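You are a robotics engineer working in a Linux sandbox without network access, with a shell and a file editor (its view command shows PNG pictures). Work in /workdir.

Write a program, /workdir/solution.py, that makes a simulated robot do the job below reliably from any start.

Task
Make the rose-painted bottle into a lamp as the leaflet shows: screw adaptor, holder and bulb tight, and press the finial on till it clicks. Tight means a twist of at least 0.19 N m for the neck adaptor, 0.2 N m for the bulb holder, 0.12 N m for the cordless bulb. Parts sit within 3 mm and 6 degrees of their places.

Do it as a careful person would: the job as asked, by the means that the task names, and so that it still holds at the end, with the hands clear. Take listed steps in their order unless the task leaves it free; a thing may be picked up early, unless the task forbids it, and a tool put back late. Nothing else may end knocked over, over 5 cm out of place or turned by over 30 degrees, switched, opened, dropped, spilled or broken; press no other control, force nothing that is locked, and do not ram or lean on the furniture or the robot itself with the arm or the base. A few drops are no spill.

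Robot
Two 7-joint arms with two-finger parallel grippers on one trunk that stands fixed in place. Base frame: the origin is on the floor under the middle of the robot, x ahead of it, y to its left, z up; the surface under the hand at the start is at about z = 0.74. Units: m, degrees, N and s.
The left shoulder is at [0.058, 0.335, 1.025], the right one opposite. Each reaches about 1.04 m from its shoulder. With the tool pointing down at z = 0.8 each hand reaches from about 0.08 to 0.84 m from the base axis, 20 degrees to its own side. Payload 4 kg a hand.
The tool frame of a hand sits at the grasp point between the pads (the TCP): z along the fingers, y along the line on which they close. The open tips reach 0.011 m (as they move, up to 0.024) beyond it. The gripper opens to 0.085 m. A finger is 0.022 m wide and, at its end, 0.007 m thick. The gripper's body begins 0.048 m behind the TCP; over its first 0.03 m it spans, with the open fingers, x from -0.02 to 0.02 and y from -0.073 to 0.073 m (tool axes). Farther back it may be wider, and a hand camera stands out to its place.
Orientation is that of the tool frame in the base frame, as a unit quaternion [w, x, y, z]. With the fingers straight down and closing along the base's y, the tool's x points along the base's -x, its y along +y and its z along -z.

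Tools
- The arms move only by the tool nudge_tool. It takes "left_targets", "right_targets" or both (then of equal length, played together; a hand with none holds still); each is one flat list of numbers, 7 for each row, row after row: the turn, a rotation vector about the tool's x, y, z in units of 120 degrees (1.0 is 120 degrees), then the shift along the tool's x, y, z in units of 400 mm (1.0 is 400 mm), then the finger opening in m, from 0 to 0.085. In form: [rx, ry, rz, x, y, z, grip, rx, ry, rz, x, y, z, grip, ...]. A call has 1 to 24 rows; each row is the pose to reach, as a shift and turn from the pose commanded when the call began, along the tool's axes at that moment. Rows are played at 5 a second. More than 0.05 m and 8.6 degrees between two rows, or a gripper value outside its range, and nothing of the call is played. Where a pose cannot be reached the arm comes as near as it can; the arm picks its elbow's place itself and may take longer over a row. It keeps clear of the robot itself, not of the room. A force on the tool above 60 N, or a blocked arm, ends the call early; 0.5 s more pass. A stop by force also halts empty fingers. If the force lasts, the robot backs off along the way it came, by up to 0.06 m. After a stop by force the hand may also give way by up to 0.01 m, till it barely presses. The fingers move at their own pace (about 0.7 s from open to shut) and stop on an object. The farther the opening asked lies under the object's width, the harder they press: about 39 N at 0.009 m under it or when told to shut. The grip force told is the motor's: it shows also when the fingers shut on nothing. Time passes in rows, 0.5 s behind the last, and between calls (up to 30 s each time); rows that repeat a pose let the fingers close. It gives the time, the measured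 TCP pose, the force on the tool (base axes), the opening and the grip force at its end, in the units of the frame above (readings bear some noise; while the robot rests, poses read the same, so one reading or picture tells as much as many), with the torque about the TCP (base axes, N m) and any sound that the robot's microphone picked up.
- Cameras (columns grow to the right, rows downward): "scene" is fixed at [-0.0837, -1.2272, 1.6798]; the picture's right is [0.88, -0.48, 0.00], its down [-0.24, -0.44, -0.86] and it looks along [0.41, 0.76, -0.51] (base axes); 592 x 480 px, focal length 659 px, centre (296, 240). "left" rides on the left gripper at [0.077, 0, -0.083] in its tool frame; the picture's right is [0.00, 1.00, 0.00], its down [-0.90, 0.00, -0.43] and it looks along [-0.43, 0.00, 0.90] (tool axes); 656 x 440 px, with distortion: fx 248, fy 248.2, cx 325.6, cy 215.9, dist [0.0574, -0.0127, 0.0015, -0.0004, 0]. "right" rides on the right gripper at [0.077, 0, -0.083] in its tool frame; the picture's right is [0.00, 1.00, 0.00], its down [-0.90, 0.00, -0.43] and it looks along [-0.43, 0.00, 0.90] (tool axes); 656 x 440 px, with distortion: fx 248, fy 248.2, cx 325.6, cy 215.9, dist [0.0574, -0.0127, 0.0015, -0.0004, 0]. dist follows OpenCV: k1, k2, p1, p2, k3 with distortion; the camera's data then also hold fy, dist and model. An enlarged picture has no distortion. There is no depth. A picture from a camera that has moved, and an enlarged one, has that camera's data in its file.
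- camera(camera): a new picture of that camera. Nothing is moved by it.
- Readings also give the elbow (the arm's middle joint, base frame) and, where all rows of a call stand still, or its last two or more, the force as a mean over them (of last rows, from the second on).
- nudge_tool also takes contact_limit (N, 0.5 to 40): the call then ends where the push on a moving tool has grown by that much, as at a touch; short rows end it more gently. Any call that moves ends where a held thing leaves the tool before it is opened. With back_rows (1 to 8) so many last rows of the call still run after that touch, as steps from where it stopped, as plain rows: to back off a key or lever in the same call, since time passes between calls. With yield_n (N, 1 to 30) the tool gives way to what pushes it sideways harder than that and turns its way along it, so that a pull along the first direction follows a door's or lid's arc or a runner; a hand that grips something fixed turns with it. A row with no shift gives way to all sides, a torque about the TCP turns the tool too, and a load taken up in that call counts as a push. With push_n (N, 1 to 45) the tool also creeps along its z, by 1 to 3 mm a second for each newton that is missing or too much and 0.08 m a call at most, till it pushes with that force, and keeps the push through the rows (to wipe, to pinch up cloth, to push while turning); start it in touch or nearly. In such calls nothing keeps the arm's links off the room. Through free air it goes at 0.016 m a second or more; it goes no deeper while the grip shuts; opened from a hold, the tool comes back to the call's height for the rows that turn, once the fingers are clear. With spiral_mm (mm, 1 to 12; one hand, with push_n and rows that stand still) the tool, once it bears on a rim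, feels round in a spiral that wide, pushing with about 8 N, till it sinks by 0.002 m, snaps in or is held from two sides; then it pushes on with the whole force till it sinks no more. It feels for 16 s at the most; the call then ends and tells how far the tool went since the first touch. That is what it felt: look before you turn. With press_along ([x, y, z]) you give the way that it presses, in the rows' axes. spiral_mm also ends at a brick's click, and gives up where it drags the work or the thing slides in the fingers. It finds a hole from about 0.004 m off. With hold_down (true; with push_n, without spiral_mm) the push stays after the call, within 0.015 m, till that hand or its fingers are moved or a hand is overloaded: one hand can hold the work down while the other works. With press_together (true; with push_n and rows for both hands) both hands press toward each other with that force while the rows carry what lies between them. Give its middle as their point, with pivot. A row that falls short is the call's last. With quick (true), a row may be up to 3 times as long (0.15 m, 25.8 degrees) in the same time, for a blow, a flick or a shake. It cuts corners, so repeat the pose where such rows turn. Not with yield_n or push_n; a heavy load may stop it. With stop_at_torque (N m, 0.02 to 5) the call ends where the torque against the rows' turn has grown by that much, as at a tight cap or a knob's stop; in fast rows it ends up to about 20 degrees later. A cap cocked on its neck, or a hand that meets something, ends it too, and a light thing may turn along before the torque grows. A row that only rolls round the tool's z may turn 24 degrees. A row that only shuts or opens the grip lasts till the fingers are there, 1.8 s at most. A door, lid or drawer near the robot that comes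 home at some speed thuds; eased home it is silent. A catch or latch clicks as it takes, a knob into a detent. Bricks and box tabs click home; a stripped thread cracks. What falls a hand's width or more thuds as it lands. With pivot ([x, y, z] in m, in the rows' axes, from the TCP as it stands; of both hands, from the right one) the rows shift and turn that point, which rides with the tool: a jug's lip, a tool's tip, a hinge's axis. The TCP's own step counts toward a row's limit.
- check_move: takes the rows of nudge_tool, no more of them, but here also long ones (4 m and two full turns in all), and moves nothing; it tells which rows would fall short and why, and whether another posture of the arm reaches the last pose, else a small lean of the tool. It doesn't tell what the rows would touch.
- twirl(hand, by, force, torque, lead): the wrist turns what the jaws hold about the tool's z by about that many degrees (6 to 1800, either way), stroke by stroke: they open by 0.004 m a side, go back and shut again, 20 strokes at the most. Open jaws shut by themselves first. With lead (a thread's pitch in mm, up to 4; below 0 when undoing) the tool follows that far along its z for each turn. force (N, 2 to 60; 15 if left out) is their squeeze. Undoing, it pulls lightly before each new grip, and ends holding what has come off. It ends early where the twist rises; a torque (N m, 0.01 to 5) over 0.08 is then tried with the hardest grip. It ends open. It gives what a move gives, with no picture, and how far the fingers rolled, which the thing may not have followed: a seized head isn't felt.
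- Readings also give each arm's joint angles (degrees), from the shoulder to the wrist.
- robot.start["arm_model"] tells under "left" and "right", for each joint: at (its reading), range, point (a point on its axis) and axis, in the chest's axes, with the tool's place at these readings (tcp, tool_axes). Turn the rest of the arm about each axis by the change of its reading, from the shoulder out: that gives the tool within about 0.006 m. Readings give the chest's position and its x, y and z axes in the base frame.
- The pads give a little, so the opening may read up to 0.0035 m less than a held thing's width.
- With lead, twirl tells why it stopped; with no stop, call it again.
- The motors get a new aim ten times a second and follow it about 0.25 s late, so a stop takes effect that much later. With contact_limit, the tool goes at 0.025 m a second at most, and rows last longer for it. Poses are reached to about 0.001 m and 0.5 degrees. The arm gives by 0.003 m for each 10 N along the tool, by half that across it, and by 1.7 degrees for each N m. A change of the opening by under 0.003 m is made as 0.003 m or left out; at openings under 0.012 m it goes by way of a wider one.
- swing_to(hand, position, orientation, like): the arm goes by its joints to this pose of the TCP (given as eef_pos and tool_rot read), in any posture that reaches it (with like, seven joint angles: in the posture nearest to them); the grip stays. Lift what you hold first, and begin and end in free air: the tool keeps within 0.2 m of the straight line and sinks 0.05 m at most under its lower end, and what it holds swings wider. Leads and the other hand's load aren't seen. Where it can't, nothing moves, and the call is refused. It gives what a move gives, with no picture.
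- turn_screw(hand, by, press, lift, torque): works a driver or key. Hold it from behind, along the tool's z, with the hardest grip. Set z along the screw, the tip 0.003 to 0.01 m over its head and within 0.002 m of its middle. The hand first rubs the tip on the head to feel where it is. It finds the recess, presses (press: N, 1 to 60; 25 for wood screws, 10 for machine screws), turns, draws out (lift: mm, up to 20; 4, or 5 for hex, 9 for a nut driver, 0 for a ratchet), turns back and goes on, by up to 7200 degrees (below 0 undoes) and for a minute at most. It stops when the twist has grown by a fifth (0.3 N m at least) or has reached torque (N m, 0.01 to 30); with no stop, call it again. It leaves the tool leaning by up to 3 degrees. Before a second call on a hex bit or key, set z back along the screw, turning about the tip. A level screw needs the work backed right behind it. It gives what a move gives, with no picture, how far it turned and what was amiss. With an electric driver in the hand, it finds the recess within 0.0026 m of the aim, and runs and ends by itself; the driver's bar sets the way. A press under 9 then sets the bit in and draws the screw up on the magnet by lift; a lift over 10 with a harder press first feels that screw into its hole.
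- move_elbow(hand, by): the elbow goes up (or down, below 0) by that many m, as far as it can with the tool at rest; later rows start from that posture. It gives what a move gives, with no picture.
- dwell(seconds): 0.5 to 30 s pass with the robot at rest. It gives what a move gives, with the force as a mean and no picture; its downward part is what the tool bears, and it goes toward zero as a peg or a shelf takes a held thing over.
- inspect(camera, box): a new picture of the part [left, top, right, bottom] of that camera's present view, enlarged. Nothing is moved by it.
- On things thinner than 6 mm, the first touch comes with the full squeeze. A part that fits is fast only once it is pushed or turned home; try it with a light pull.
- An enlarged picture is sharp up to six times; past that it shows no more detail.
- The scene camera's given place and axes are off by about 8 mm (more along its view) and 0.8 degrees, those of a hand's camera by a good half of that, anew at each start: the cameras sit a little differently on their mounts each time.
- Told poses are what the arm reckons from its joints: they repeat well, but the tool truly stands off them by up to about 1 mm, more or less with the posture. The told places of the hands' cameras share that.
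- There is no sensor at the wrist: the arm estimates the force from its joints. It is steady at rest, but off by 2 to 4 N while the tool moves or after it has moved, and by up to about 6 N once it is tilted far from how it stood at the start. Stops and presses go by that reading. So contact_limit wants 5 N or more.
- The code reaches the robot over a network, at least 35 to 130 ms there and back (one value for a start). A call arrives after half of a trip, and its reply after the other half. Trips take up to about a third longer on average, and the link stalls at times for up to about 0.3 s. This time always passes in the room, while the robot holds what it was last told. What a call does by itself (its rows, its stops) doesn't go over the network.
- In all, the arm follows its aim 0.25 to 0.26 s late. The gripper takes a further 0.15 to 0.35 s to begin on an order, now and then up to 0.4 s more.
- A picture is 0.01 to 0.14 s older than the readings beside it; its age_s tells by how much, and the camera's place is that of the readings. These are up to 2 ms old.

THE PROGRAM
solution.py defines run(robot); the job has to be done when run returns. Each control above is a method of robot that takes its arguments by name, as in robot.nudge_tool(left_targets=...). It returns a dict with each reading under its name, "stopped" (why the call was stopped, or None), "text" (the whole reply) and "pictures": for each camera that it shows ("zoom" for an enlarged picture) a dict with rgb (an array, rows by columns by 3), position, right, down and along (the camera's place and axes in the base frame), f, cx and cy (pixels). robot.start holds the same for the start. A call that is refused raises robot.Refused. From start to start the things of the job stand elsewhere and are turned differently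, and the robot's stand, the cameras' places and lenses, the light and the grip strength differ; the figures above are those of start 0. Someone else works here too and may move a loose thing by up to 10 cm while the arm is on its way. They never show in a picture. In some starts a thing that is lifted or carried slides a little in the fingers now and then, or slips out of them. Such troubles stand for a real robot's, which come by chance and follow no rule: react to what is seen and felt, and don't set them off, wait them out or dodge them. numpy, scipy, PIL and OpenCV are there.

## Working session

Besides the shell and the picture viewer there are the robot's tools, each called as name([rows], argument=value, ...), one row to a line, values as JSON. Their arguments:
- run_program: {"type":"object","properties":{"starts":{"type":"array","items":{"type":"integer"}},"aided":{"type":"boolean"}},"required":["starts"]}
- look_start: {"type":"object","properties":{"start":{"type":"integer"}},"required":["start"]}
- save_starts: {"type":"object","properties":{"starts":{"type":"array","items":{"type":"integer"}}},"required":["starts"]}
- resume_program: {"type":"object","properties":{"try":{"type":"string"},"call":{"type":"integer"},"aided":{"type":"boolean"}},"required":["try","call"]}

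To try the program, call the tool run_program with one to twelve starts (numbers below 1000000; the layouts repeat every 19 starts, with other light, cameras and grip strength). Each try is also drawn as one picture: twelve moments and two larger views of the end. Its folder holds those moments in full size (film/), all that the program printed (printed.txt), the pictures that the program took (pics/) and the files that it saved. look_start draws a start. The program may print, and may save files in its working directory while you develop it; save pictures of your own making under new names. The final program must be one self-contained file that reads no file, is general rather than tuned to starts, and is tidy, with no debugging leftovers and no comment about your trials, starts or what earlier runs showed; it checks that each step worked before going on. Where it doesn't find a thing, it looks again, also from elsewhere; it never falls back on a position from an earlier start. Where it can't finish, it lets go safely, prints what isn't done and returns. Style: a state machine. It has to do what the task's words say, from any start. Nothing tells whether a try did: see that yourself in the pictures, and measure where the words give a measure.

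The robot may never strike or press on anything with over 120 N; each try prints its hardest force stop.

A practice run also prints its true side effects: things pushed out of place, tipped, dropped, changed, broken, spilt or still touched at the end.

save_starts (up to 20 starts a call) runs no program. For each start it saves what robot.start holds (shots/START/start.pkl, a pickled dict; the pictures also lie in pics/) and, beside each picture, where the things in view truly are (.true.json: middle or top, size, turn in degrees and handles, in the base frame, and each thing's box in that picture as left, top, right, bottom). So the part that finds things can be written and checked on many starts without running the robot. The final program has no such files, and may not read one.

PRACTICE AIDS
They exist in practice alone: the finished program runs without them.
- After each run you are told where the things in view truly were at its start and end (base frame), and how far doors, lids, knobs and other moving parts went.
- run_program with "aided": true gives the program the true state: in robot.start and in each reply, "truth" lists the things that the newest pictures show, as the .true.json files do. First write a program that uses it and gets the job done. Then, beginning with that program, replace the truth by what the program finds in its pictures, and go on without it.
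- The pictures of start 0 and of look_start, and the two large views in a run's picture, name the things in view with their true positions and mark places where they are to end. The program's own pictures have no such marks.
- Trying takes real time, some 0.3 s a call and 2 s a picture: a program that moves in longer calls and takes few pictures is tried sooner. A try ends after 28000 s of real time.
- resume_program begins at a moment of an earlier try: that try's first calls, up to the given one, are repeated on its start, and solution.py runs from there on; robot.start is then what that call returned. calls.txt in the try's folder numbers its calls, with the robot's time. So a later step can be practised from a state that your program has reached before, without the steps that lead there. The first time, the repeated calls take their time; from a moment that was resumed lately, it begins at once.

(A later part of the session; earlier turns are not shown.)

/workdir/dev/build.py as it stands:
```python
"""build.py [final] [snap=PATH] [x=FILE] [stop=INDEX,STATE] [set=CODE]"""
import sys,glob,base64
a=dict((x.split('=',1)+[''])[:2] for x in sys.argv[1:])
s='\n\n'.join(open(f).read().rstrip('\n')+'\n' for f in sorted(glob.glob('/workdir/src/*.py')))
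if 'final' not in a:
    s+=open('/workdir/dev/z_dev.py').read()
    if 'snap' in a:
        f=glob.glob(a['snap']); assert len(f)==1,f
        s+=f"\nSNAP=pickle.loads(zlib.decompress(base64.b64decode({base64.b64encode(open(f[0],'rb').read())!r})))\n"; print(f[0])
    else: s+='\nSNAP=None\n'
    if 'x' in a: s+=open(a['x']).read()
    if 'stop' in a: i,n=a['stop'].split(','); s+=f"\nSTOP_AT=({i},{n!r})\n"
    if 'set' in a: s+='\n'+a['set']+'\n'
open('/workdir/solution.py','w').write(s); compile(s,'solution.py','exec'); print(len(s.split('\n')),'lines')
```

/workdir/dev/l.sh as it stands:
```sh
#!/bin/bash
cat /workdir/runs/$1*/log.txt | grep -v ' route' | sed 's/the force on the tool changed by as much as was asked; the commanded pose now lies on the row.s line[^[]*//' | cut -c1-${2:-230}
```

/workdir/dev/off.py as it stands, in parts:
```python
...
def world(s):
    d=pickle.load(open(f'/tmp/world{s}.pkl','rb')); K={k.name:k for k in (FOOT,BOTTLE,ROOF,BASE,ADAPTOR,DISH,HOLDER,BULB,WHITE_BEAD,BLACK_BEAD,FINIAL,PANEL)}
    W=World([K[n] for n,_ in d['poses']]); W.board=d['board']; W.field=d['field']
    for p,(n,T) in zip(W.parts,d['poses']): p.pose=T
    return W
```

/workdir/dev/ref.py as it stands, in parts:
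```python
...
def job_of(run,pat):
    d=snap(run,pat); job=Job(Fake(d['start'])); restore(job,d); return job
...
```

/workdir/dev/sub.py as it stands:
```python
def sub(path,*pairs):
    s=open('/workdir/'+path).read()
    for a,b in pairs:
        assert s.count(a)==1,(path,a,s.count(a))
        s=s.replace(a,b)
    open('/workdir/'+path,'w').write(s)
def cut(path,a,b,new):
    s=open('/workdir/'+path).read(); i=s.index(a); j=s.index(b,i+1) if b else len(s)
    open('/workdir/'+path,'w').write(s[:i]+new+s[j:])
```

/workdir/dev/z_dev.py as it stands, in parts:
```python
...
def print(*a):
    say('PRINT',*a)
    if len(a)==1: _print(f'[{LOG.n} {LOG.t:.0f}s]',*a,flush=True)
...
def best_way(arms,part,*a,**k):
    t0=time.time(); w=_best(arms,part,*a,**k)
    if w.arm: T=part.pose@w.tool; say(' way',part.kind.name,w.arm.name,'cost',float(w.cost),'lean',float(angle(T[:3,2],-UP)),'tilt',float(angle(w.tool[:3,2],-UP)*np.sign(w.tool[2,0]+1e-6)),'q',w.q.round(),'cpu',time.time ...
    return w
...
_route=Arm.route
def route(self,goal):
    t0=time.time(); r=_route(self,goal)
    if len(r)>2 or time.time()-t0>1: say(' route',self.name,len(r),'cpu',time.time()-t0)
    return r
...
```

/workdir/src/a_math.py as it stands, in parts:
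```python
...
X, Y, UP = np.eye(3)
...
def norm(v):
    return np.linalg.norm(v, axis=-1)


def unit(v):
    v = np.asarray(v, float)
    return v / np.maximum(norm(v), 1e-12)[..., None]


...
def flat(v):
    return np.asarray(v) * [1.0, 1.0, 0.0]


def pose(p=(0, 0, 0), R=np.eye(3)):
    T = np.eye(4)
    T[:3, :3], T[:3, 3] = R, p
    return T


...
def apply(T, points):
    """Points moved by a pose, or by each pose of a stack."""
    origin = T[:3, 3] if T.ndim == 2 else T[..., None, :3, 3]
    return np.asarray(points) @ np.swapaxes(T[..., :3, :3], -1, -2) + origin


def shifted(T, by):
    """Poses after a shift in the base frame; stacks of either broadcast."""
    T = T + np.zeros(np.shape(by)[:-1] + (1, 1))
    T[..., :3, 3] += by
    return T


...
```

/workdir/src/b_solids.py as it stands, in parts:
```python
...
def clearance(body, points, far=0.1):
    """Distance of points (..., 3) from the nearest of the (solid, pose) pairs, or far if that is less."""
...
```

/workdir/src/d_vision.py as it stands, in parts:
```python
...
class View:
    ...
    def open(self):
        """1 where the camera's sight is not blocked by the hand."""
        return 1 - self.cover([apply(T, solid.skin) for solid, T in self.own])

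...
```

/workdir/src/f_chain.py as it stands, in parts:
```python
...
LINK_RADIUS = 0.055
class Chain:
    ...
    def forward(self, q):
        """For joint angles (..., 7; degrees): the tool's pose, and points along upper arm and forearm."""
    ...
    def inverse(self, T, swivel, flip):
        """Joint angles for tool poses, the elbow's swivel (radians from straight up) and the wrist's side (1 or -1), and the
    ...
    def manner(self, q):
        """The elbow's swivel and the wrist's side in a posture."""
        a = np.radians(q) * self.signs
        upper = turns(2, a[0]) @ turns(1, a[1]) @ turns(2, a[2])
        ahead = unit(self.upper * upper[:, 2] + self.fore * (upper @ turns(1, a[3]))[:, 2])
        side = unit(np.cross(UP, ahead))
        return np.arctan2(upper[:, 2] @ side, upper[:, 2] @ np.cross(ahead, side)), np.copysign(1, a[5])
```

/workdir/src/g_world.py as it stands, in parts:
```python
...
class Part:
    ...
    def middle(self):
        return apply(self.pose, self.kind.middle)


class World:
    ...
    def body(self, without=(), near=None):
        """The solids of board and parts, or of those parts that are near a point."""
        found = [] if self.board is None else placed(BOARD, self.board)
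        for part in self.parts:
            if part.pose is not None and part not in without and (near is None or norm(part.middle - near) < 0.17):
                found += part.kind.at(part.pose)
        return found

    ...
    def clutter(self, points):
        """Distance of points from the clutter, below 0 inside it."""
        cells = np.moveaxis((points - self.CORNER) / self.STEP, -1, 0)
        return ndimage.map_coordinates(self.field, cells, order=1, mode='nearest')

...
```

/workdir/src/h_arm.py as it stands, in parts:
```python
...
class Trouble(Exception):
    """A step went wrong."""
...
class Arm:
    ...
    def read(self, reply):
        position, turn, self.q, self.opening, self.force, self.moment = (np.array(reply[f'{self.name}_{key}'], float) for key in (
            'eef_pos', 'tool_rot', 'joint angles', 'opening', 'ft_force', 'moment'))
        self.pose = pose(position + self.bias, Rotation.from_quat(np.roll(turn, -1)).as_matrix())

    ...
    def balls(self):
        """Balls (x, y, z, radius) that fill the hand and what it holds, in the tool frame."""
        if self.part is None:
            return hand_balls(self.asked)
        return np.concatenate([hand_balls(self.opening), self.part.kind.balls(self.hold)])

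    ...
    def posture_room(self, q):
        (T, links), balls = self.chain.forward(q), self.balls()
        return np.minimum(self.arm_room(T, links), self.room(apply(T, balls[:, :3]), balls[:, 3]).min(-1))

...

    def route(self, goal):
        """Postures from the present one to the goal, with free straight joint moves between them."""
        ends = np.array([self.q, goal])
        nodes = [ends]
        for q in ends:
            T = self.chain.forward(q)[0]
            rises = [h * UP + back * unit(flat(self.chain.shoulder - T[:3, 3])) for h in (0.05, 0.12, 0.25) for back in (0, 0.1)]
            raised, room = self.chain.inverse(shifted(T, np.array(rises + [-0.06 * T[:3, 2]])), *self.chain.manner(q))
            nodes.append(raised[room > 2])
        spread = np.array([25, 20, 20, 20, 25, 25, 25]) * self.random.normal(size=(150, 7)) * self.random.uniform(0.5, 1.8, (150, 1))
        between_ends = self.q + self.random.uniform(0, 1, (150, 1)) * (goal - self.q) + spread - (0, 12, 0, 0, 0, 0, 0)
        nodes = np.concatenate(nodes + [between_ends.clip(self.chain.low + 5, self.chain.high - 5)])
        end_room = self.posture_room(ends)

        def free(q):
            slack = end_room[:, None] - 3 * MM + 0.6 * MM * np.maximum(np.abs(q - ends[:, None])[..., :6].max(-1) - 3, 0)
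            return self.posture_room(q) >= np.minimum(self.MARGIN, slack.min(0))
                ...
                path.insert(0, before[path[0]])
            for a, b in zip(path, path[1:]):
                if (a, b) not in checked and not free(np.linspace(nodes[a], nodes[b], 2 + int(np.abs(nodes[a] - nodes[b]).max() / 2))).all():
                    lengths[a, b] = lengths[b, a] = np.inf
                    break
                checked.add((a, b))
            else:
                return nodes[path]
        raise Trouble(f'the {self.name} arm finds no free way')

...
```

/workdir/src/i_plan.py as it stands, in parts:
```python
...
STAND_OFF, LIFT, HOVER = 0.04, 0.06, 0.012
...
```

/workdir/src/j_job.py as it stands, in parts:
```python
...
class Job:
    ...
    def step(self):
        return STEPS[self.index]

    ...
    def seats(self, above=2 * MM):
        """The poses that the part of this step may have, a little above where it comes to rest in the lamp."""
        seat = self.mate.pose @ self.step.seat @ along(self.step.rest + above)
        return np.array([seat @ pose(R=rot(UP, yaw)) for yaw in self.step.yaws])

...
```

```bash
cd /workdir && cat > /tmp/e.py <<'E'
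exec(open('/workdir/dev/sub.py').read())
sub('src/h_arm.py',
("    def route(self, goal):","    def route(self, goal, tries=4):"),
("""            rises = [h * UP + back * unit(flat(self.chain.shoulder - T[:3, 3])) for h in (0.05, 0.12, 0.25) for back in (0, 0.1)]
            raised, room = self.chain.inverse(shifted(T, np.array(rises + [-0.06 * T[:3, 2]])), *self.chain.manner(q))
""","""            retreats = (np.zeros(3), -0.08 * T[:3, 2], 0.1 * unit(flat(self.chain.shoulder - T[:3, 3])))
            rises = np.array([h * UP + back for h in (0, 0.05, 0.12, 0.25) for back in retreats][1:])
            raised, room = self.chain.inverse(shifted(T, rises), *self.chain.manner(q))
"""),
("""        raise Trouble(f'the {self.name} arm finds no free way')""","""        if tries == 1:
            raise Trouble(f'the {self.name} arm finds no free way')
        return self.route(goal, tries - 1)"""))
sub('dev/z_dev.py',("def route(self,goal):\n    t0=time.time(); r=_route(self,goal)","def route(self,goal,tries=4):\n    t0=time.time(); r=_route(self,goal,tries)"))
E
python /tmp/e.py; cat > /tmp/r.py <<'E'
exec(open('/workdir/dev/ref.py').read())
import time
job=job_of('038_start9','s0468_8_pick.snap')
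arm=job.arms[0]
w=best_way([arm],job.part,job.seats(),job.step.rise+HOVER,0.3); print(w.q,w.cost)
for s in range(10):
    t0=time.time()
    try: print(len(arm.route(w.q,1)),round(time.time()-t0,1),end='; ')
    except Trouble as e: print('fail',round(time.time()-t0,1),end='; ')
E
python /tmp/r.py
```

```text
[  29.517    38.2652   -0.       98.5685    7.5242   40.9863 -127.176 ] 1.3366506334899064
4 1.2; 5 1.8; 5 1.9; 5 1.8; 5 1.4; 5 2.1; 5 1.8; 5 1.8; 4 1.4; 5 1.8; 
```

```bash
cd /workdir && python dev/build.py
```

```text
2091 lines
```

run_program(starts=[28,5,7,8,10,11,12,13], aided=true)

```text
start 28: the program ran to its end; ended at 881 s after 439 calls; force stops 0; side effects: none; picture: runs/039_start28/film.png
truly, at the start (base frame, m): lamp foot middle [0.63, 0.034, 0.763], turned 77.0 degrees; lamp bottle middle [0.79, 0.258, 0.769], turned -89.0 degrees; brass dish middle [0.65, -0.223, 0.753], turned 68.0 degrees; wooden bead middle [0.593, 0.133, 0.755], turned -40.0 degrees; wooden bead middle [0.391, -0.243, 0.755], turned 140.0 degrees; wooden bead middle [0.412, 0.063, 0.755], turned -40.0 degrees; shade base middle [0.432, 0.384, 0.758], turned -83.0 degrees; shade panel middle [0.481, -0.265, 0.796], turned -90.0 degrees; shade panel middle [0.517, -0.265, 0.796], turned -90.0 degrees; shade panel middle [0.553, -0.265, 0.796], turned -90.0 degrees; shade panel middle [0.589, -0.265, 0.796], turned -90.0 degrees; shade roof middle [0.565, 0.35, 0.769], turned -90.0 degrees; neck adaptor middle [0.436, -0.067, 0.762], turned 73.0 degrees; bulb holder middle [0.459, -0.19, 0.766], turned -95.0 degrees; cordless bulb middle [0.502, -0.105, 0.762], turned 112.0 degrees; finial middle [0.444, 0.203, 0.759], turned 33.0 degrees
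truly, at the end (base frame, m): lamp foot middle [0.63, 0.034, 0.763], turned 77.0 degrees; lamp bottle middle [0.629, 0.035, 0.836], turned -166.0 degrees; brass dish middle [0.63, 0.035, 0.92], turned -8.0 degrees; wooden bead middle [0.63, 0.035, 0.957], turned -7.0 degrees; wooden bead middle [0.63, 0.035, 0.944], turned 79.0 degrees; wooden bead middle [0.63, 0.035, 0.931], turned -111.0 degrees; shade base middle [0.63, 0.034, 0.972], turned 61.0 degrees; shade panel middle [0.589, -0.265, 0.796], turned -90.0 degrees; shade roof middle [0.565, 0.35, 0.769], turned -90.0 degrees; neck adaptor middle [0.629, 0.035, 0.938], turned -105.0 degrees; bulb holder middle [0.629, 0.035, 0.984], turned -56.0 degrees; cordless bulb middle [0.502, -0.105, 0.762], turned 112.0 degrees; finial middle [0.444, 0.203, 0.759], turned 33.0 degrees; lamp board middle [0.535, 0.045, 0.759], turned -90.0 degrees; lamp leaflet middle [0.856, -0.018, 0.873], turned -83.0 degrees
[393 629s] step 8: the right arm finds no free way
[396 641s] step 8: the right arm finds no free way
[435 849s] step 9: the right arm finds no free way
[435 849s] step 9: the right arm finds no free way
[435 849s] step 9: the right arm finds no free way
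[435 849s] step 9: the right arm finds no free way
[435 849s] step 9: the right arm finds no free way
[435 849s] step 9: the right arm finds no free way
[435 849s] step 9: the right arm finds no free way
[435 849s] step 9: the right arm finds no free way
[435 849s] step 9: the right arm finds no free way
[436 881s] END index 8 real 2602 wait 2421 pics 75

start 5: the program ran to its end; ended at 1417 s after 832 calls; force stops 0; side effects: none; picture: runs/039_start5/film.png
truly, at the start (base frame, m): lamp foot middle [0.331, 0.035, 0.763], turned -41.0 degrees; lamp bottle middle [0.535, 0.202, 0.824], turned -81.0 degrees; brass dish middle [0.575, -0.075, 0.752], turned 87.0 degrees; wooden bead middle [0.373, 0.292, 0.755], turned 5.0 degrees; wooden bead middle [0.559, -0.194, 0.755], turned -70.0 degrees; wooden bead middle [0.323, 0.369, 0.755], turned 116.0 degrees; shade base middle [0.421, 0.206, 0.758], turned 75.0 degrees; shade panel middle [0.362, -0.27, 0.796], turned -91.0 degrees; shade panel middle [0.398, -0.27, 0.796], turned -91.0 degrees; shade panel middle [0.434, -0.271, 0.796], turned -91.0 degrees; shade panel middle [0.47, -0.272, 0.796], turned -91.0 degrees; shade roof middle [0.458, 0.344, 0.769], turned -91.0 degrees; neck adaptor middle [0.511, -0.151, 0.762], turned -86.0 degrees; bulb holder middle [0.475, -0.05, 0.766], turned -29.0 degrees; cordless bulb middle [0.526, -0.314, 0.76], turned -124.0 degrees; finial middle [0.483, 0.085, 0.759], turned -93.0 degrees
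truly, at the end (base frame, m): lamp foot middle [0.33, 0.035, 0.763], turned -41.0 degrees; lamp bottle middle [0.329, 0.035, 0.836], turned -137.0 degrees; brass dish middle [0.328, 0.034, 0.92], turned 96.0 degrees; wooden bead middle [0.329, 0.034, 0.957], turned 47.0 degrees; wooden bead middle [0.329, 0.034, 0.944], turned -44.0 degrees; wooden bead middle [0.329, 0.034, 0.931], turned 125.0 degrees; shade base middle [0.328, 0.035, 0.972], turned 103.0 degrees; shade panel middle [0.319, 0.072, 1.011], turned 13.0 degrees; shade panel middle [0.292, 0.027, 1.011], turned -77.0 degrees; shade panel middle [0.335, 0.0, 1.011], turned 13.0 degrees; shade roof middle [0.328, 0.035, 1.069], turned -77.0 degrees; neck adaptor middle [0.329, 0.035, 0.938], turned -5.0 degrees; bulb holder middle [0.329, 0.035, 0.984], turned -34.0 degrees; cordless bulb middle [0.329, 0.035, 1.015], turned -89.0 degrees; finial middle [0.328, 0.035, 1.094], turned 83.0 degrees; tea towel middle [0.366, -0.481, 0.759], its own corners [[0.367, -0.431, 0.741], [0.445, -0.577, 0.742], [0.41, -0.56, 0.772], [0.261, -0.374, 0.741]], 24% lying open
[369 552s] step 8: it does not enter
[704 1228s] step 14: it slid in the hand
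[832 1417s] END index 14 real 3977 wait 3889 pics 148

start 7: the program ran to its end; ended at 1642 s after 945 calls; force stops 0; side effects: none; picture: runs/039_start7/film.png
truly, at the start (base frame, m): lamp foot middle [0.384, 0.044, 0.763], turned -90.0 degrees; lamp bottle middle [0.52, 0.076, 0.824], turned -46.0 degrees; brass dish middle [0.532, -0.187, 0.753], turned -52.0 degrees; wooden bead middle [0.286, 0.118, 0.755], turned -42.0 degrees; wooden bead middle [0.396, -0.083, 0.755], turned 139.0 degrees; wooden bead middle [0.28, 0.187, 0.755], turned -170.0 degrees; shade base middle [0.245, 0.342, 0.758], turned 59.0 degrees; shade panel middle [0.332, -0.267, 0.796], turned -90.0 degrees; shade panel middle [0.368, -0.266, 0.796], turned -90.0 degrees; shade panel middle [0.404, -0.266, 0.796], turned -90.0 degrees; shade panel middle [0.44, -0.266, 0.796], turned -90.0 degrees; shade roof middle [0.412, 0.349, 0.769], turned -90.0 degrees; neck adaptor middle [0.549, -0.267, 0.752], turned -6.0 degrees; bulb holder middle [0.28, -0.26, 0.766], turned 62.0 degrees; cordless bulb middle [0.44, -0.133, 0.762], turned 46.0 degrees; finial middle [0.437, 0.271, 0.759], turned -133.0 degrees
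truly, at the end (base frame, m): lamp foot middle [0.384, 0.043, 0.763], turned -90.0 degrees; lamp bottle middle [0.385, 0.043, 0.836], turned -67.0 degrees; brass dish middle [0.385, 0.043, 0.92], turned 13.0 degrees; wooden bead middle [0.385, 0.043, 0.931], turned -39.0 degrees; wooden bead middle [0.385, 0.044, 0.944], turned -158.0 degrees; shade base middle [0.385, 0.044, 0.972], turned -4.0 degrees; shade panel middle [0.423, 0.041, 1.011], turned -94.0 degrees; shade panel middle [0.388, 0.08, 1.011], turned -4.0 degrees; shade panel middle [0.348, 0.046, 1.011], turned -94.0 degrees; shade panel middle [0.383, 0.008, 1.011], turned -4.0 degrees; shade roof middle [0.385, 0.044, 1.069], turned -94.0 degrees; neck adaptor middle [0.385, 0.043, 0.938], turned -122.0 degrees; cordless bulb middle [0.385, 0.043, 1.014], turned 45.0 degrees; finial middle [0.385, 0.044, 1.094], turned 70.0 degrees; tea towel middle [0.316, -0.481, 0.759], its own corners [[0.317, -0.432, 0.741], [0.395, -0.577, 0.742], [0.359, -0.56, 0.772], [0.211, -0.374, 0.741]], 24% lying open; pink t-shirt middle [0.589, -0.481, 0.772], its own corners (two of the hem, then the upper outer ends) [[0.501, -0.489, 0.742], [0.574, -0.476, 0.741], [0.634, -0.579, 0.741], [0.53, -0.405, 0.741]], the middle of its top edge [0.676, -0.504, 0.742], 21% lying open
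[84 126s] step 2: it slipped out of the hand
[110 162s] step 2: the right arm was stopped: stopped in row 5 (right hand): the held thing left the tool; the commanded pose is now the measured one
[331 534s] step 6: the grasp missed
[340 544s] step 6: the black bead is not where it was
[424 664s] step 7: it slid in the hand
[562 997s] step 9: it slid in the hand
[819 1448s] step 14: it slid in the hand
[943 1642s] END index 14 real 3966 wait 3875 pics 170

start 8: the program ran to its end; ended at 1461 s after 840 calls; force stops 0; side effects: none; picture: runs/039_start8/film.png
truly, at the start (base frame, m): lamp foot middle [0.591, -0.026, 0.763], turned -107.0 degrees; lamp bottle middle [0.757, 0.045, 0.824], turned -49.0 degrees; brass dish middle [0.796, -0.166, 0.75], turned 20.0 degrees; wooden bead middle [0.551, 0.274, 0.755], turned -66.0 degrees; wooden bead middle [0.753, -0.255, 0.755], turned 178.0 degrees; wooden bead middle [0.55, 0.22, 0.755], turned -104.0 degrees; shade base middle [0.616, 0.146, 0.758], turned 2.0 degrees; shade panel middle [0.581, -0.315, 0.796], turned -90.0 degrees; shade panel middle [0.617, -0.315, 0.796], turned -90.0 degrees; shade panel middle [0.653, -0.315, 0.796], turned -90.0 degrees; shade panel middle [0.689, -0.315, 0.796], turned -90.0 degrees; shade roof middle [0.665, 0.3, 0.769], turned -90.0 degrees; neck adaptor middle [0.54, -0.182, 0.762], turned -97.0 degrees; bulb holder middle [0.599, -0.163, 0.766], turned 116.0 degrees; cordless bulb middle [0.731, -0.379, 0.753], turned -173.0 degrees; finial middle [0.467, 0.065, 0.75], turned 157.0 degrees
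truly, at the end (base frame, m): lamp foot middle [0.591, -0.026, 0.763], turned -107.0 degrees; lamp bottle middle [0.592, -0.026, 0.836], turned -91.0 degrees; brass dish middle [0.592, -0.026, 0.92], turned 36.0 degrees; wooden bead middle [0.591, -0.026, 0.931], turned 1.0 degrees; wooden bead middle [0.591, -0.025, 0.944], turned -172.0 degrees; wooden bead middle [0.592, -0.025, 0.957], turned -113.0 degrees; shade base middle [0.592, -0.025, 0.972], turned -30.0 degrees; shade panel middle [0.623, -0.043, 1.011], turned -120.0 degrees; shade panel middle [0.612, 0.008, 1.011], turned 150.0 degrees; shade panel middle [0.56, -0.006, 1.011], turned 60.0 degrees; shade panel middle [0.574, -0.055, 1.011], turned 150.0 degrees; shade roof middle [0.592, -0.025, 1.069], turned -120.0 degrees; neck adaptor middle [0.592, -0.026, 0.938], turned 160.0 degrees; bulb holder middle [0.592, -0.026, 0.984], turned 113.0 degrees; cordless bulb middle [0.592, -0.025, 1.015], turned 169.0 degrees; finial middle [0.593, -0.025, 1.094], turned 97.0 degrees
[363 560s] step 8: it slid in the hand
[451 815s] step 9: it slid in the hand
[579 1100s] step 11: it slid in the hand
[729 1288s] step 15: the left arm was stopped: stopped in row 4 (left hand): the held thing left the tool; the commanded pose is now the measured one
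[840 1460s] END index 14 real 3697 wait 3608 pics 156

start 10: the program ran to its end; ended at 1446 s after 831 calls; force stops 0; side effects: none; picture: runs/039_start10/film.png
truly, at the start (base frame, m): lamp foot middle [0.458, 0.015, 0.763], turned -4.0 degrees; lamp bottle middle [0.598, 0.08, 0.824], turned 4.0 degrees; brass dish middle [0.572, -0.194, 0.753], turned -80.0 degrees; wooden bead middle [0.484, 0.142, 0.755], turned 119.0 degrees; wooden bead middle [0.34, -0.231, 0.755], turned -55.0 degrees; wooden bead middle [0.315, 0.164, 0.747], turned 3.0 degrees; shade base middle [0.473, 0.235, 0.758], turned -90.0 degrees; shade panel middle [0.431, -0.265, 0.796], turned -90.0 degrees; shade panel middle [0.467, -0.265, 0.796], turned -90.0 degrees; shade panel middle [0.503, -0.265, 0.796], turned -90.0 degrees; shade panel middle [0.539, -0.265, 0.796], turned -90.0 degrees; shade roof middle [0.515, 0.35, 0.769], turned -90.0 degrees; neck adaptor middle [0.628, -0.082, 0.756], turned -66.0 degrees; bulb holder middle [0.546, -0.12, 0.766], turned -135.0 degrees; cordless bulb middle [0.393, -0.175, 0.762], turned 135.0 degrees; finial middle [0.416, 0.382, 0.759], turned 15.0 degrees
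truly, at the end (base frame, m): lamp foot middle [0.458, 0.015, 0.763], turned -4.0 degrees; lamp bottle middle [0.458, 0.015, 0.836], turned -15.0 degrees; brass dish middle [0.458, 0.014, 0.92], turned -23.0 degrees; wooden bead middle [0.458, 0.014, 0.957], turned 140.0 degrees; shade base middle [0.458, 0.014, 0.972], turned -78.0 degrees; shade panel middle [0.493, 0.021, 1.011], turned -78.0 degrees; shade panel middle [0.45, 0.051, 1.011], turned 12.0 degrees; shade panel middle [0.423, 0.007, 1.011], turned -78.0 degrees; shade roof middle [0.458, 0.014, 1.069], turned -169.0 degrees; neck adaptor middle [0.458, 0.015, 0.938], turned -90.0 degrees; bulb holder middle [0.458, 0.015, 0.984], turned 178.0 degrees; cordless bulb middle [0.458, 0.015, 1.014], turned -169.0 degrees; finial middle [0.458, 0.014, 1.094], turned 119.0 degrees; tea towel middle [0.416, -0.481, 0.759], its own corners [[0.417, -0.432, 0.741], [0.495, -0.577, 0.742], [0.459, -0.56, 0.772], [0.311, -0.374, 0.741]], 24% lying open
[439 810s] step 9: it slid in the hand
[570 1098s] step 11: it slid in the hand
[584 1118s] step 11: it slid in the hand
[600 1140s] step 11: it slid in the hand
[825 1446s] END index 14 real 3950 wait 3859 pics 150

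start 11: the program ran to its end; ended at 1364 s after 781 calls; force stops 0; side effects: none; picture: runs/039_start11/film.png
truly, at the start (base frame, m): lamp foot middle [0.487, 0.094, 0.763], turned 116.0 degrees; lamp bottle middle [0.517, 0.284, 0.824], turned -81.0 degrees; brass dish middle [0.438, -0.021, 0.753], turned 34.0 degrees; wooden bead middle [0.349, 0.266, 0.755], turned -164.0 degrees; wooden bead middle [0.486, -0.145, 0.755], turned 114.0 degrees; wooden bead middle [0.27, 0.131, 0.747], turned -21.0 degrees; shade base middle [0.423, 0.285, 0.758], turned -90.0 degrees; shade panel middle [0.381, -0.215, 0.796], turned -90.0 degrees; shade panel middle [0.417, -0.215, 0.796], turned -90.0 degrees; shade panel middle [0.453, -0.215, 0.796], turned -90.0 degrees; shade panel middle [0.489, -0.215, 0.796], turned -90.0 degrees; shade roof middle [0.435, 0.414, 0.769], turned -141.0 degrees; neck adaptor middle [0.55, -0.214, 0.762], turned -6.0 degrees; bulb holder middle [0.536, -0.047, 0.766], turned -142.0 degrees; cordless bulb middle [0.375, -0.039, 0.762], turned 7.0 degrees; finial middle [0.368, 0.139, 0.759], turned -39.0 degrees
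truly, at the end (base frame, m): lamp foot middle [0.488, 0.094, 0.763], turned 116.0 degrees; lamp bottle middle [0.488, 0.095, 0.836], turned -134.0 degrees; brass dish middle [0.489, 0.095, 0.92], turned 31.0 degrees; wooden bead middle [0.488, 0.095, 0.957], turned 162.0 degrees; wooden bead middle [0.488, 0.095, 0.944], turned -179.0 degrees; wooden bead middle [0.488, 0.094, 0.931], turned -30.0 degrees; shade base middle [0.488, 0.094, 0.972], turned -98.0 degrees; shade panel middle [0.524, 0.089, 1.011], turned -98.0 degrees; shade panel middle [0.494, 0.13, 1.011], turned -8.0 degrees; shade panel middle [0.453, 0.1, 1.011], turned -98.0 degrees; shade panel middle [0.483, 0.057, 1.011], turned -8.0 degrees; shade roof middle [0.489, 0.095, 1.069], turned 172.0 degrees; neck adaptor middle [0.488, 0.095, 0.938], turned -72.0 degrees; bulb holder middle [0.488, 0.095, 0.984], turned -140.0 degrees; cordless bulb middle [0.488, 0.095, 1.014], turned -89.0 degrees; finial middle [0.489, 0.095, 1.094], turned 120.0 degrees
[448 814s] step 9: it slid in the hand
[779 1364s] END index 14 real 3498 wait 3405 pics 138

start 12: the program ran to its end; ended at 1520 s after 864 calls; force stops 0; side effects: none; picture: runs/039_start12/film.png
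truly, at the start (base frame, m): lamp foot middle [0.468, -0.128, 0.763], turned -73.0 degrees; lamp bottle middle [0.558, 0.116, 0.824], turned -85.0 degrees; brass dish middle [0.534, -0.246, 0.753], turned 130.0 degrees; wooden bead middle [0.334, -0.079, 0.755], turned 111.0 degrees; wooden bead middle [0.546, -0.314, 0.755], turned 137.0 degrees; wooden bead middle [0.366, 0.237, 0.755], turned 52.0 degrees; shade base middle [0.375, 0.084, 0.758], turned 1.0 degrees; shade panel middle [0.381, -0.415, 0.796], turned -90.0 degrees; shade panel middle [0.417, -0.415, 0.796], turned -90.0 degrees; shade panel middle [0.453, -0.415, 0.796], turned -90.0 degrees; shade panel middle [0.489, -0.415, 0.796], turned -90.0 degrees; shade roof middle [0.465, 0.2, 0.769], turned -90.0 degrees; neck adaptor middle [0.593, -0.362, 0.756], turned 47.0 degrees; bulb holder middle [0.488, -0.338, 0.766], turned -21.0 degrees; cordless bulb middle [0.303, -0.192, 0.762], turned -34.0 degrees; finial middle [0.305, 0.159, 0.759], turned 1.0 degrees
truly, at the end (base frame, m): lamp foot middle [0.468, -0.128, 0.763], turned -73.0 degrees; lamp bottle middle [0.467, -0.127, 0.836], turned -82.0 degrees; brass dish middle [0.467, -0.128, 0.92], turned 130.0 degrees; wooden bead middle [0.467, -0.128, 0.931], turned 52.0 degrees; wooden bead middle [0.467, -0.128, 0.944], turned 127.0 degrees; wooden bead middle [0.467, -0.128, 0.957], turned 82.0 degrees; shade base middle [0.467, -0.128, 0.972], turned -2.0 degrees; shade panel middle [0.503, -0.129, 1.011], turned -92.0 degrees; shade panel middle [0.468, -0.091, 1.011], turned -2.0 degrees; shade panel middle [0.431, -0.126, 1.011], turned -92.0 degrees; shade panel middle [0.465, -0.163, 1.011], turned -2.0 degrees; shade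 roof middle [0.467, -0.127, 1.069], turned -92.0 degrees; neck adaptor middle [0.467, -0.127, 0.938], turned -37.0 degrees; bulb holder middle [0.467, -0.127, 0.984], turned -20.0 degrees; cordless bulb middle [0.467, -0.127, 1.014], turned -90.0 degrees; finial middle [0.467, -0.127, 1.094], turned -67.0 degrees
[444 838s] step 9: it slid in the hand
[460 861s] step 9: it slid in the hand
[516 934s] step 9: it does not enter
[532 953s] step 9: it slid in the hand
[864 1520s] END index 14 real 3951 wait 3872 pics 150

start 13: the program ran to its end; ended at 1523 s after 851 calls; force stops 0; side effects: none; picture: runs/039_start13/film.png
truly, at the start (base frame, m): lamp foot middle [0.545, 0.048, 0.763], turned 36.0 degrees; lamp bottle middle [0.686, 0.068, 0.824], turned -13.0 degrees; brass dish middle [0.446, -0.224, 0.753], turned 106.0 degrees; wooden bead middle [0.428, 0.197, 0.751], turned 73.0 degrees; wooden bead middle [0.635, -0.175, 0.755], turned -135.0 degrees; wooden bead middle [0.476, 0.258, 0.755], turned -147.0 degrees; shade base middle [0.6, 0.22, 0.758], turned -172.0 degrees; shade panel middle [0.531, -0.265, 0.796], turned -90.0 degrees; shade panel middle [0.567, -0.265, 0.796], turned -90.0 degrees; shade panel middle [0.603, -0.265, 0.796], turned -90.0 degrees; shade panel middle [0.639, -0.265, 0.796], turned -90.0 degrees; shade roof middle [0.557, 0.384, 0.769], turned 76.0 degrees; neck adaptor middle [0.612, -0.395, 0.753], turned -177.0 degrees; bulb holder middle [0.628, -0.068, 0.766], turned -159.0 degrees; cordless bulb middle [0.69, -0.229, 0.762], turned -145.0 degrees; finial middle [0.463, 0.336, 0.759], turned -24.0 degrees
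truly, at the end (base frame, m): lamp foot middle [0.546, 0.048, 0.763], turned 36.0 degrees; lamp bottle middle [0.546, 0.049, 0.836], turned -45.0 degrees; brass dish middle [0.546, 0.048, 0.92], turned 47.0 degrees; wooden bead middle [0.546, 0.049, 0.957], turned -26.0 degrees; wooden bead middle [0.546, 0.048, 0.944], turned -96.0 degrees; wooden bead middle [0.546, 0.048, 0.931], turned -100.0 degrees; shade base middle [0.546, 0.048, 0.972], turned 162.0 degrees; shade panel middle [0.58, 0.037, 1.011], turned -108.0 degrees; shade panel middle [0.558, 0.083, 1.011], turned 162.0 degrees; shade panel middle [0.511, 0.059, 1.011], turned 72.0 degrees; shade panel middle [0.533, 0.013, 1.011], turned 162.0 degrees; shade roof middle [0.547, 0.049, 1.069], turned 72.0 degrees; neck adaptor middle [0.546, 0.049, 0.938], turned 174.0 degrees; bulb holder middle [0.546, 0.049, 0.984], turned 171.0 degrees; cordless bulb middle [0.546, 0.049, 1.014], turned -105.0 degrees; finial middle [0.547, 0.049, 1.094], turned -159.0 degrees
[562 1127s] step 11: it does not enter
[582 1152s] step 11: it does not enter
[641 1229s] step 12: it does not enter
[847 1523s] END index 14 real 3873 wait 3775 pics 152
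```

```bash
cd /workdir
cat > dev/r.sh <<'E'
#!/bin/bash
# r.sh RUN FROM TO [width]
/workdir/dev/l.sh $1 ${4:-200} | awk -F'[][ ]' -v a=$2 -v b=$3 '$2>=a && $2<=b' | grep -v '== recover' | grep -v TRUE | sed 's/ real [0-9]* wait [0-9]*//; s/ cpu [0-9.]*//'
E
chmod +x dev/r.sh; dev/r.sh 039_start28 385 436 | uniq | head -50; cat runs/039_start28/printed.txt | tail -3
```

```text
[385 611s] PRINT rest 6.23 6.0 [ 0.3 -1.2  6.7]
[387 614s] == screw 7 bulb holder
[393 629s] PRINT step 8: the right arm finds no free way
[393 629s] == screw 7 bulb holder
[396 641s] PRINT step 8: the right arm finds no free way
[396 641s] == screw 7 bulb holder
[402 672s] REFUSED swing_to it found no way there; nothing moved {'hand': 'right', 'position': [0.172, -0.128, 1.074], 'like': [-19.792, 55.244, -39.677, 119.359, 143.307, -92.83, -88.564], 'orientati
[410 683s]  fit bottle 2 score 0.8 250 moved [-1.68 -0.01 -0.6 ] tilt 0.06 yaw -91.45 spread 0.41 true-fit [0.5  1.11 0.6 ] tilt 0 yaw -165.0
[414 690s] PRINT grasp 57.5 [3.  0.6 0.5]
[420 694s]  fit bulb holder 2 score 0.79 194 moved [0.21 0.38 0.52] tilt 0.04 yaw 14.12 spread 0.32 true-fit [-1.39  0.72  0.48] tilt 0 yaw -77.0
[423 698s] PRINT grasp 30.0 [ 0.7 -0.7  2. ]
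[424 765s] twirl left   ['fingers rolled: 890.0', 'strokes: 6'] [0.6296, 0.0354, 1.0119] F [-0.6, -1.5, -0.9] M [0.12, 0.01, 0.07] o 0.04
[425 820s] twirl left STOP the twist at the wrist rose to the torque asked for ['fingers rolled: 502.0', 'strokes: 5'] [0.6297, 0.0348, 1.0098] F [0.8, -0.9, 0.3] M [-0.03, 0.08, -0.06] o 0.05
[426 833s] twirl left STOP the twist at the wrist rose to the torque asked for ['fingers rolled: 2.0', 'strokes: 2'] [0.6298, 0.0352, 1.01] F [-1.9, 0.8, 0.7] M [0.03, -0.17, -0.1] o 0.04
[430 838s] == check 7 bulb holder
[432 839s]  fit bulb holder 1 score 0.61 97 moved [-1.92 -0.35  0.57] tilt 0.06 yaw -89.73 spread 0.54 true-fit [-0.47  1.07  0.43] tilt 0 yaw -56.0
[432 839s] PRINT check 0.61 [ 0.37 -1.91  0.57] 0.06
[432 839s] == pick 8 bulb
[432 839s]  way bulb right cost 1.04 lean 8.45 tilt 60.0 q [   3.   45.  -29.   92.   15.   49. -136.]
[435 849s] PRINT step 9: the right arm finds no free way
[435 849s] == pick 8 bulb
[435 849s]  way bulb left cost 1.03 lean 8.45 tilt 60.0 q [  34.   69.  -43.   41. -140.  -88. -139.]
[435 849s] PRINT step 9: the right arm finds no free way
[435 849s] == pick 8 bulb
[435 849s]  way bulb left cost 1.03 lean 8.45 tilt 60.0 q [  34.   69.  -43.   41. -140.  -88. -139.]
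[435 849s] PRINT step 9: the right arm finds no free way
[435 849s] == pick 8 bulb
[435 849s]  way bulb left cost 1.03 lean 8.45 tilt 60.0 q [  34.   69.  -43.   41. -140.  -88. -139.]
[435 849s] PRINT step 9: the right arm finds no free way
[435 849s] == pick 8 bulb
[435 849s]  way bulb left cost 1.03 lean 8.45 tilt 60.0 q [  34.   69.  -43.   41. -140.  -88. -139.]
[435 849s] PRINT step 9: the right arm finds no free way
[435 849s] == pick 8 bulb
[435 849s]  way bulb left cost 1.03 lean 8.45 tilt 60.0 q [  34.   69.  -43.   41. -140.  -88. -139.]
[435 849s] PRINT step 9: the right arm finds no free way
[435 849s] == pick 8 bulb
[435 849s]  way bulb left cost 1.03 lean 8.45 tilt 60.0 q [  34.   69.  -43.   41. -140.  -88. -139.]
[435 849s] PRINT step 9: the right arm finds no free way
[435 849s] == pick 8 bulb
[435 849s]  way bulb left cost 1.03 lean 8.45 tilt 60.0 q [  34.   69.  -43.   41. -140.  -88. -139.]
[435 849s] PRINT step 9: the right arm finds no free way
[435 849s] == pick 8 bulb
[435 849s]  way bulb left cost 1.03 lean 8.45 tilt 60.0 q [  34.   69.  -43.   41. -140.  -88. -139.]
[435 849s] PRINT step 9: the right arm finds no free way
[435 849s] == give_up 8 bulb
[435 849s] PRINT Not done: bulb, panel, panel, panel, panel, roof, finial
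[435 849s] == finish 8 bulb
[436 881s] PRINT END index 8 pics 75
[435 849s] step 9: the right arm finds no free way
[435 849s] step 9: the right arm finds no free way
[436 881s] END index 8 real 2602 wait 2421 pics 75
```

```bash
cd /workdir && dev/r.sh 039_start7 66 150; echo; dev/r.sh 039_start8 716 775
```

```text
[66 100s] == check 0 bottle
[68 101s]  fit bottle 1 score 0.78 98 moved [-0.35 -0.35  0.42] tilt 0.08 yaw -15.34 spread 0.48 true-fit [-1.04 -0.89 -0.42] tilt 0 yaw -65.0
[68 101s] PRINT check 0.78 [-0.31 -0.35  0.42] 0.08
[68 101s] == pick 1 neck adaptor
[68 101s]  way neck adaptor right cost 2.11 lean 10.03 tilt 90.0 q [-17.  55. -51.  89.  53.  68.  46.]
[76 116s]  fit neck adaptor 2 score 0.7 268 moved [-0.65  0.91  0.17] tilt 99.55 yaw -23.7 spread 0.37 true-fit [ 1.04 -1.17 -1.43] tilt 101 yaw -6.0
[76 116s]  way neck adaptor right cost 2.1 lean 9.55 tilt 90.0 q [-19.  53. -52.  94.  56.  65.  43.]
[81 124s] PRINT grasp 34.8 [0.7 0.7 1. ]
[84 126s]  hold DROPPED 0.0
[84 126s] PRINT step 2: it slipped out of the hand
[86 129s] == find 1 neck adaptor
[96 142s]  search neck adaptor 101 score 0.83 (array([ 610.99, -262.33,  754.13]), np.float64(101.6237708837025))
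[96 142s] == pick 1 neck adaptor
[96 142s]  way neck adaptor right cost 2.42 lean 43.66 tilt 60.0 q [ 13.  52. -26. 104.  85.  62.  15.]
[104 154s]  fit neck adaptor 2 score 0.8 251 moved [-0.48  1.08 -1.53] tilt 101.55 yaw -64.62 spread 0.37 true-fit [ 0.49 -1.75  0.4 ] tilt 101 yaw 124.0
[104 154s]  way neck adaptor right cost 2.26 lean 43.99 tilt 60.0 q [ 13.  52. -26. 106.  87.  62.  13.]
[109 161s] PRINT grasp 34.8 [0.4 0.5 1.9]
[110 162s] nudge_tool right STOP stopped in row 5 (right hand): the held thing left the tool; the commanded pose is now the measured one [] [0.615, -0.2815, 0.8318] F [-0.1, -0.1, 0.7] M [0.21, 0.05, 
[110 162s] PRINT step 2: the right arm was stopped: stopped in row 5 (right hand): the held thing left the tool; the commanded pose is now the measured one
[112 165s] == find 1 neck adaptor
[123 180s]  search neck adaptor 101 score 0.83 (array([ 656.33, -214.59,  753.54]), np.float64(102.03313217434143))
[123 180s] == pick 1 neck adaptor
[123 180s]  way neck adaptor right cost 3.45 lean 31.13 tilt 75.0 q [-25.  55. -51. 104. -87. -29. -94.]
[131 193s]  fit neck adaptor 2 score 0.74 261 moved [-0.63 -0.23 -1.61] tilt 102.09 yaw 1.02 spread 0.35 true-fit [ 0.3  -0.18  1.07] tilt 101 yaw -106.0
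[131 193s]  way neck adaptor right cost 3.21 lean 30.9 tilt 75.0 q [-25.  55. -51. 104. -87. -30. -94.]
[136 200s] PRINT grasp 34.8 [-0.5 -1.5 -0.8]
[139 203s]  hold neck adaptor 1 score 0.84 119 moved [ 0.36 -0.04  0.13] turned [ 0.23 -0.27  0.26] o 34.8 middle [30.92  0.05  7.5 ]
[139 203s] == place 1 neck adaptor
[147 222s]  fit bottle 2 score 0.75 141 moved [-1.29 -1.04 -0.37] tilt 0.08 yaw -15.1 spread 0.42 true-fit [-0.1  -0.2   0.37] tilt 0 yaw -65.0

[723 1280s]  fit finial 2 score 0.87 278 moved [-1.22 -1.47  0.27] tilt 89.47 yaw -57.08 spread 0.34 true-fit [0.91 1.15 3.32] tilt 90 yaw 157.0
[723 1280s]  way finial left cost 2.6 lean 15.53 tilt 105.0 q [ 13.  38. -33. 115.  59.  28. -67.]
[728 1286s] PRINT grasp 20.0 [-0.5 -2.   0.1]
[729 1288s] nudge_tool left STOP stopped in row 4 (left hand): the held thing left the tool; the commanded pose is now the measured one [] [0.465, 0.0649, 0.8169] F [-1.1, -0.5, -1.7] M [-0.06, -0.16,
[729 1288s] PRINT step 15: the left arm was stopped: stopped in row 4 (left hand): the held thing left the tool; the commanded pose is now the measured one
[731 1290s] == find 14 finial
[740 1298s]  search finial 90 score 0.86 (array([467.96,  75.04, 744.86]), np.float64(78.89333779019753))
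[740 1298s] == pick 14 finial
[740 1298s]  way finial right cost 4.22 lean 4.44 tilt -75.0 q [ 19.  59. -48.  75.  40.  64.  97.]
[751 1323s]  fit finial 2 score 0.87 274 moved [1.29 0.77 3.91] tilt 78.59 yaw -6.54 spread 0.31 true-fit [-0.25  1.19  1.23] tilt 78 yaw 80.0
[751 1323s]  way finial right cost 3.85 lean 11.41 tilt -90.0 q [ 36.  49. -26.  83.  39.  53.  87.]
[756 1330s] PRINT grasp 19.5 [-0.5 -0.5 -3.1]
[759 1332s]  hold finial 1 score 0.82 105 moved [ 0.1  -0.19 -0.19] turned [-0.16  1.44  0.29] o 19.5 middle [ 3.47 -0.08 21.82]
[759 1332s] == place 14 finial
[766 1341s]  fit roof 2 score 0.91 171 moved [ 0.59 -2.07  0.32] tilt 0.31 yaw -30.47 spread 0.4 true-fit [-1.01  0.95  1.18] tilt 0 yaw -120.0
[770 1348s]  fit roof 1 score 0.92 91 moved [-2.17 -1.28 -0.35] tilt 0.2 yaw -30.27 spread 0.62 true-fit [1.16 2.23 1.53] tilt 0 yaw -120.0
[772 1349s]  hold finial 2 score 0.87 187 moved [-0.09  0.05  0.31] turned [-0.14 -0.08 -0.13] o 19.5 middle [ 3.37 -0.03 22.13]
[774 1354s] PRINT entry 3.49 8.0 [ 1.   1.1 -2.7]
[775 1355s] PRINT rest 1.1 1.0 [0.2 2.  0.4]
```

```bash
cd /workdir && cat > /tmp/r.py <<'E'
exec(open('/workdir/dev/ref.py').read())
import time
def why(arm,q):
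    Tq,links=arm.chain.forward(q); b=arm.balls(); c=apply(Tq,b[:,:3])
    hand = apply(Tq, [(0, 0, -0.02), (0, 0, -0.1), (0.06, 0, -0.11), (0, 0, -0.19)])
    near = np.concatenate([arm.chain.column, links[:4]], -2)
    own = norm(np.concatenate([hand, links[9:]], -2)[:, None] - near[None]).min() - 2 * LINK_RADIUS
    W=arm.world
    f=lambda x:int(round(float(x)*1e3))
    return dict(hw=f((W.room(c)-b[:,3]).min()),hc=f((W.clutter(c)+.01-b[:,3]).min()),ho=f((clearance(arm.other.body(),c,.13)-.02-b[:,3]).min()),own=f(own),lw=f(W.room(links).min()-LINK_RADIUS),lc=f(W.clutter(links).min()+.01-LINK_RADIUS),lo=f(clearance(arm.other.body(),links,.13).min()-.02-LINK_RADIUS))
for pat in ('s0393_7_recover*','s0435_8_recover*'):
    job=job_of('039_start28',pat)
    arm=job.arms[0]; print(pat,arm.q,arm.pose[:3,3],arm.pose[:3,2],arm.asked,'other',arm.other.q,arm.other.pose[:3,3]); print(why(arm,arm.q))
T,links=arm.chain.forward(arm.q); print(links)
for p in job.world.parts: print(p.kind.name,p.middle.round(3))
retreats = (np.zeros(3), -0.08 * T[:3, 2], 0.1 * unit(flat(arm.chain.shoulder - T[:3, 3])))
for h in (0,0.05,0.12,0.25):
    for b in retreats:
        q,room=arm.chain.inverse(shifted(T,h*UP+b),*arm.chain.manner(arm.q)); print(h,b.round(2),q.round(),round(float(room)),why(arm,q),(arm.posture_room(np.linspace(arm.q,q,7))*1e3).round())
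E
python /tmp/r.py
```

```text
s0393_7_recover* [-100.9   22.7  -91.5   92.2   22.5   88.7 -111.2] [ 0.3299 -0.5202  1.1002] [-0.002   0.0035 -1.    ] 0.085 other [  23.6   56.   -26.9   17.4 -157.  -108.2   -1.8] [0.6307 0.0337 1.0537]
{'hw': 48, 'hc': 123, 'ho': 58, 'own': 202, 'lw': 45, 'lc': 168, 'lo': 55}
s0435_8_recover* [ -4.6  91.8 -15.3  36.8 114.2 -96.6 -52.5] [ 0.6481 -0.0338  0.8252] [-0.2588  0.9659  0.0026] 0.048 other [-100.3   25.2  -94.7   92.5 -154.9  -89.9  -15.2] [0.3303 0.5202 1.1   ]
{'hw': 15, 'hc': 43, 'ho': 58, 'own': 271, 'lw': 30, 'lc': 10, 'lo': 55}
[[ 0.1434 -0.3421  1.0225]
 [ 0.2273 -0.3489  1.0202]
 [ 0.3111 -0.3557  1.0179]
 [ 0.3949 -0.3625  1.0156]
 [ 0.4788 -0.3693  1.0133]
 [ 0.5287 -0.3621  0.9757]
 [ 0.5786 -0.355   0.9381]
 [ 0.6285 -0.3478  0.9005]
 [ 0.6784 -0.3406  0.863 ]
 [ 0.7283 -0.3334  0.8254]]
bottle [0.631 0.034 0.836]
neck adaptor [0.631 0.034 0.938]
dish [0.631 0.034 0.919]
black bead [0.631 0.034 0.93 ]
white bead [0.631 0.034 0.943]
black bead [0.631 0.034 0.956]
shade base [0.631 0.034 0.971]
bulb holder [0.631 0.034 0.983]
bulb [ 0.505 -0.105  0.763]
panel [ 0.482 -0.266  0.796]
panel [ 0.518 -0.266  0.796]
panel [ 0.554 -0.266  0.796]
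panel [ 0.59  -0.266  0.796]
roof [0.565 0.35  0.769]
finial [0.445 0.203 0.758]
foot [0.631 0.034 0.763]
0 [0. 0. 0.] [ -5.  92. -15.  37. 114. -97. -52.] 20 {'hw': 15, 'hc': 43, 'ho': 58, 'own': 271, 'lw': 30, 'lc': 10, 'lo': 55} [10. 10. 10. 10. 10. 10. 10.]
0 [ 0.02 -0.08 -0.  ] [  -9.   97.  -15.   22.  116. -106.  -61.] 11 {'hw': 15, 'hc': -36, 'ho': 58, 'own': 256, 'lw': 30, 'lc': -75, 'lo': 55} [ 10.  -1. -14. -26. -44. -62. -75.]
0 [-0.09 -0.04  0.  ] [-12.  82. -15.  67. 119. -91. -34.] 26 {'hw': -41, 'hc': 14, 'ho': 58, 'own': 243, 'lw': 30, 'lc': -15, 'lo': 55} [ 10.   3.  -5. -12. -20. -23. -41.]
0.05 [0. 0. 0.] [ -5.  85. -16.  43. 114. -96. -53.] 21 {'hw': 25, 'hc': 43, 'ho': 58, 'own': 270, 'lw': 45, 'lc': 13, 'lo': 55} [10. 12. 12. 13. 14. 14. 13.]
0.05 [ 0.02 -0.08 -0.  ] [ -10.   90.  -16.   30.  116. -104.  -60.] 13 {'hw': 47, 'hc': -24, 'ho': 58, 'own': 256, 'lw': 45, 'lc': -66, 'lo': 55} [ 10.  -1. -13. -24. -32. -52. -66.]
0.05 [-0.09 -0.04  0.  ] [-13.  76. -16.  71. 118. -91. -36.] 26 {'hw': -15, 'hc': 16, 'ho': 58, 'own': 240, 'lw': 45, 'lc': -15, 'lo': 55} [ 10.   3.  -5. -11. -14. -16. -15.]
0.12 [0. 0. 0.] [ -6.  78. -16.  47. 113. -96. -56.] 21 {'hw': 12, 'hc': 43, 'ho': 58, 'own': 266, 'lw': 45, 'lc': 13, 'lo': 55} [10. 12. 14. 13. 13. 13. 12.]
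0.12 [ 0.02 -0.08 -0.  ] [ -11.   82.  -16.   36.  115. -104.  -62.] 13 {'hw': 48, 'hc': -24, 'ho': 58, 'own': 256, 'lw': 45, 'lc': -66, 'lo': 55} [ 10.  -0.  -9. -21. -33. -54. -66.]
0.12 [-0.09 -0.04  0.  ] [-14.  68. -17.  75. 117. -92. -41.] 25 {'hw': 48, 'hc': 16, 'ho': 58, 'own': 236, 'lw': 45, 'lc': -15, 'lo': 55} [ 10.   4.  -3. -10. -10. -17. -15.]
0.25 [0. 0. 0.] [ -6.  66. -17.  49. 110. -97. -67.] 20 {'hw': 48, 'hc': 79, 'ho': 58, 'own': 265, 'lw': 45, 'lc': 56, 'lo': 55} [10. 13. 12.  7.  8. 30. 45.]
0.25 [ 0.02 -0.08 -0.  ] [ -11.   71.  -17.   38.  111. -105.  -72.] 12 {'hw': 48, 'hc': 35, 'ho': 58, 'own': 258, 'lw': 45, 'lc': 30, 'lo': 55} [ 10.   2. -10. -22. -31. -12.  30.]
0.25 [-0.09 -0.04  0.  ] [-15.  55. -19.  75. 114. -95. -52.] 22 {'hw': 48, 'hc': 53, 'ho': 58, 'own': 235, 'lw': 45, 'lc': 36, 'lo': 55} [ 10.   4.  -6. -14. -13.   2.  36.]
```

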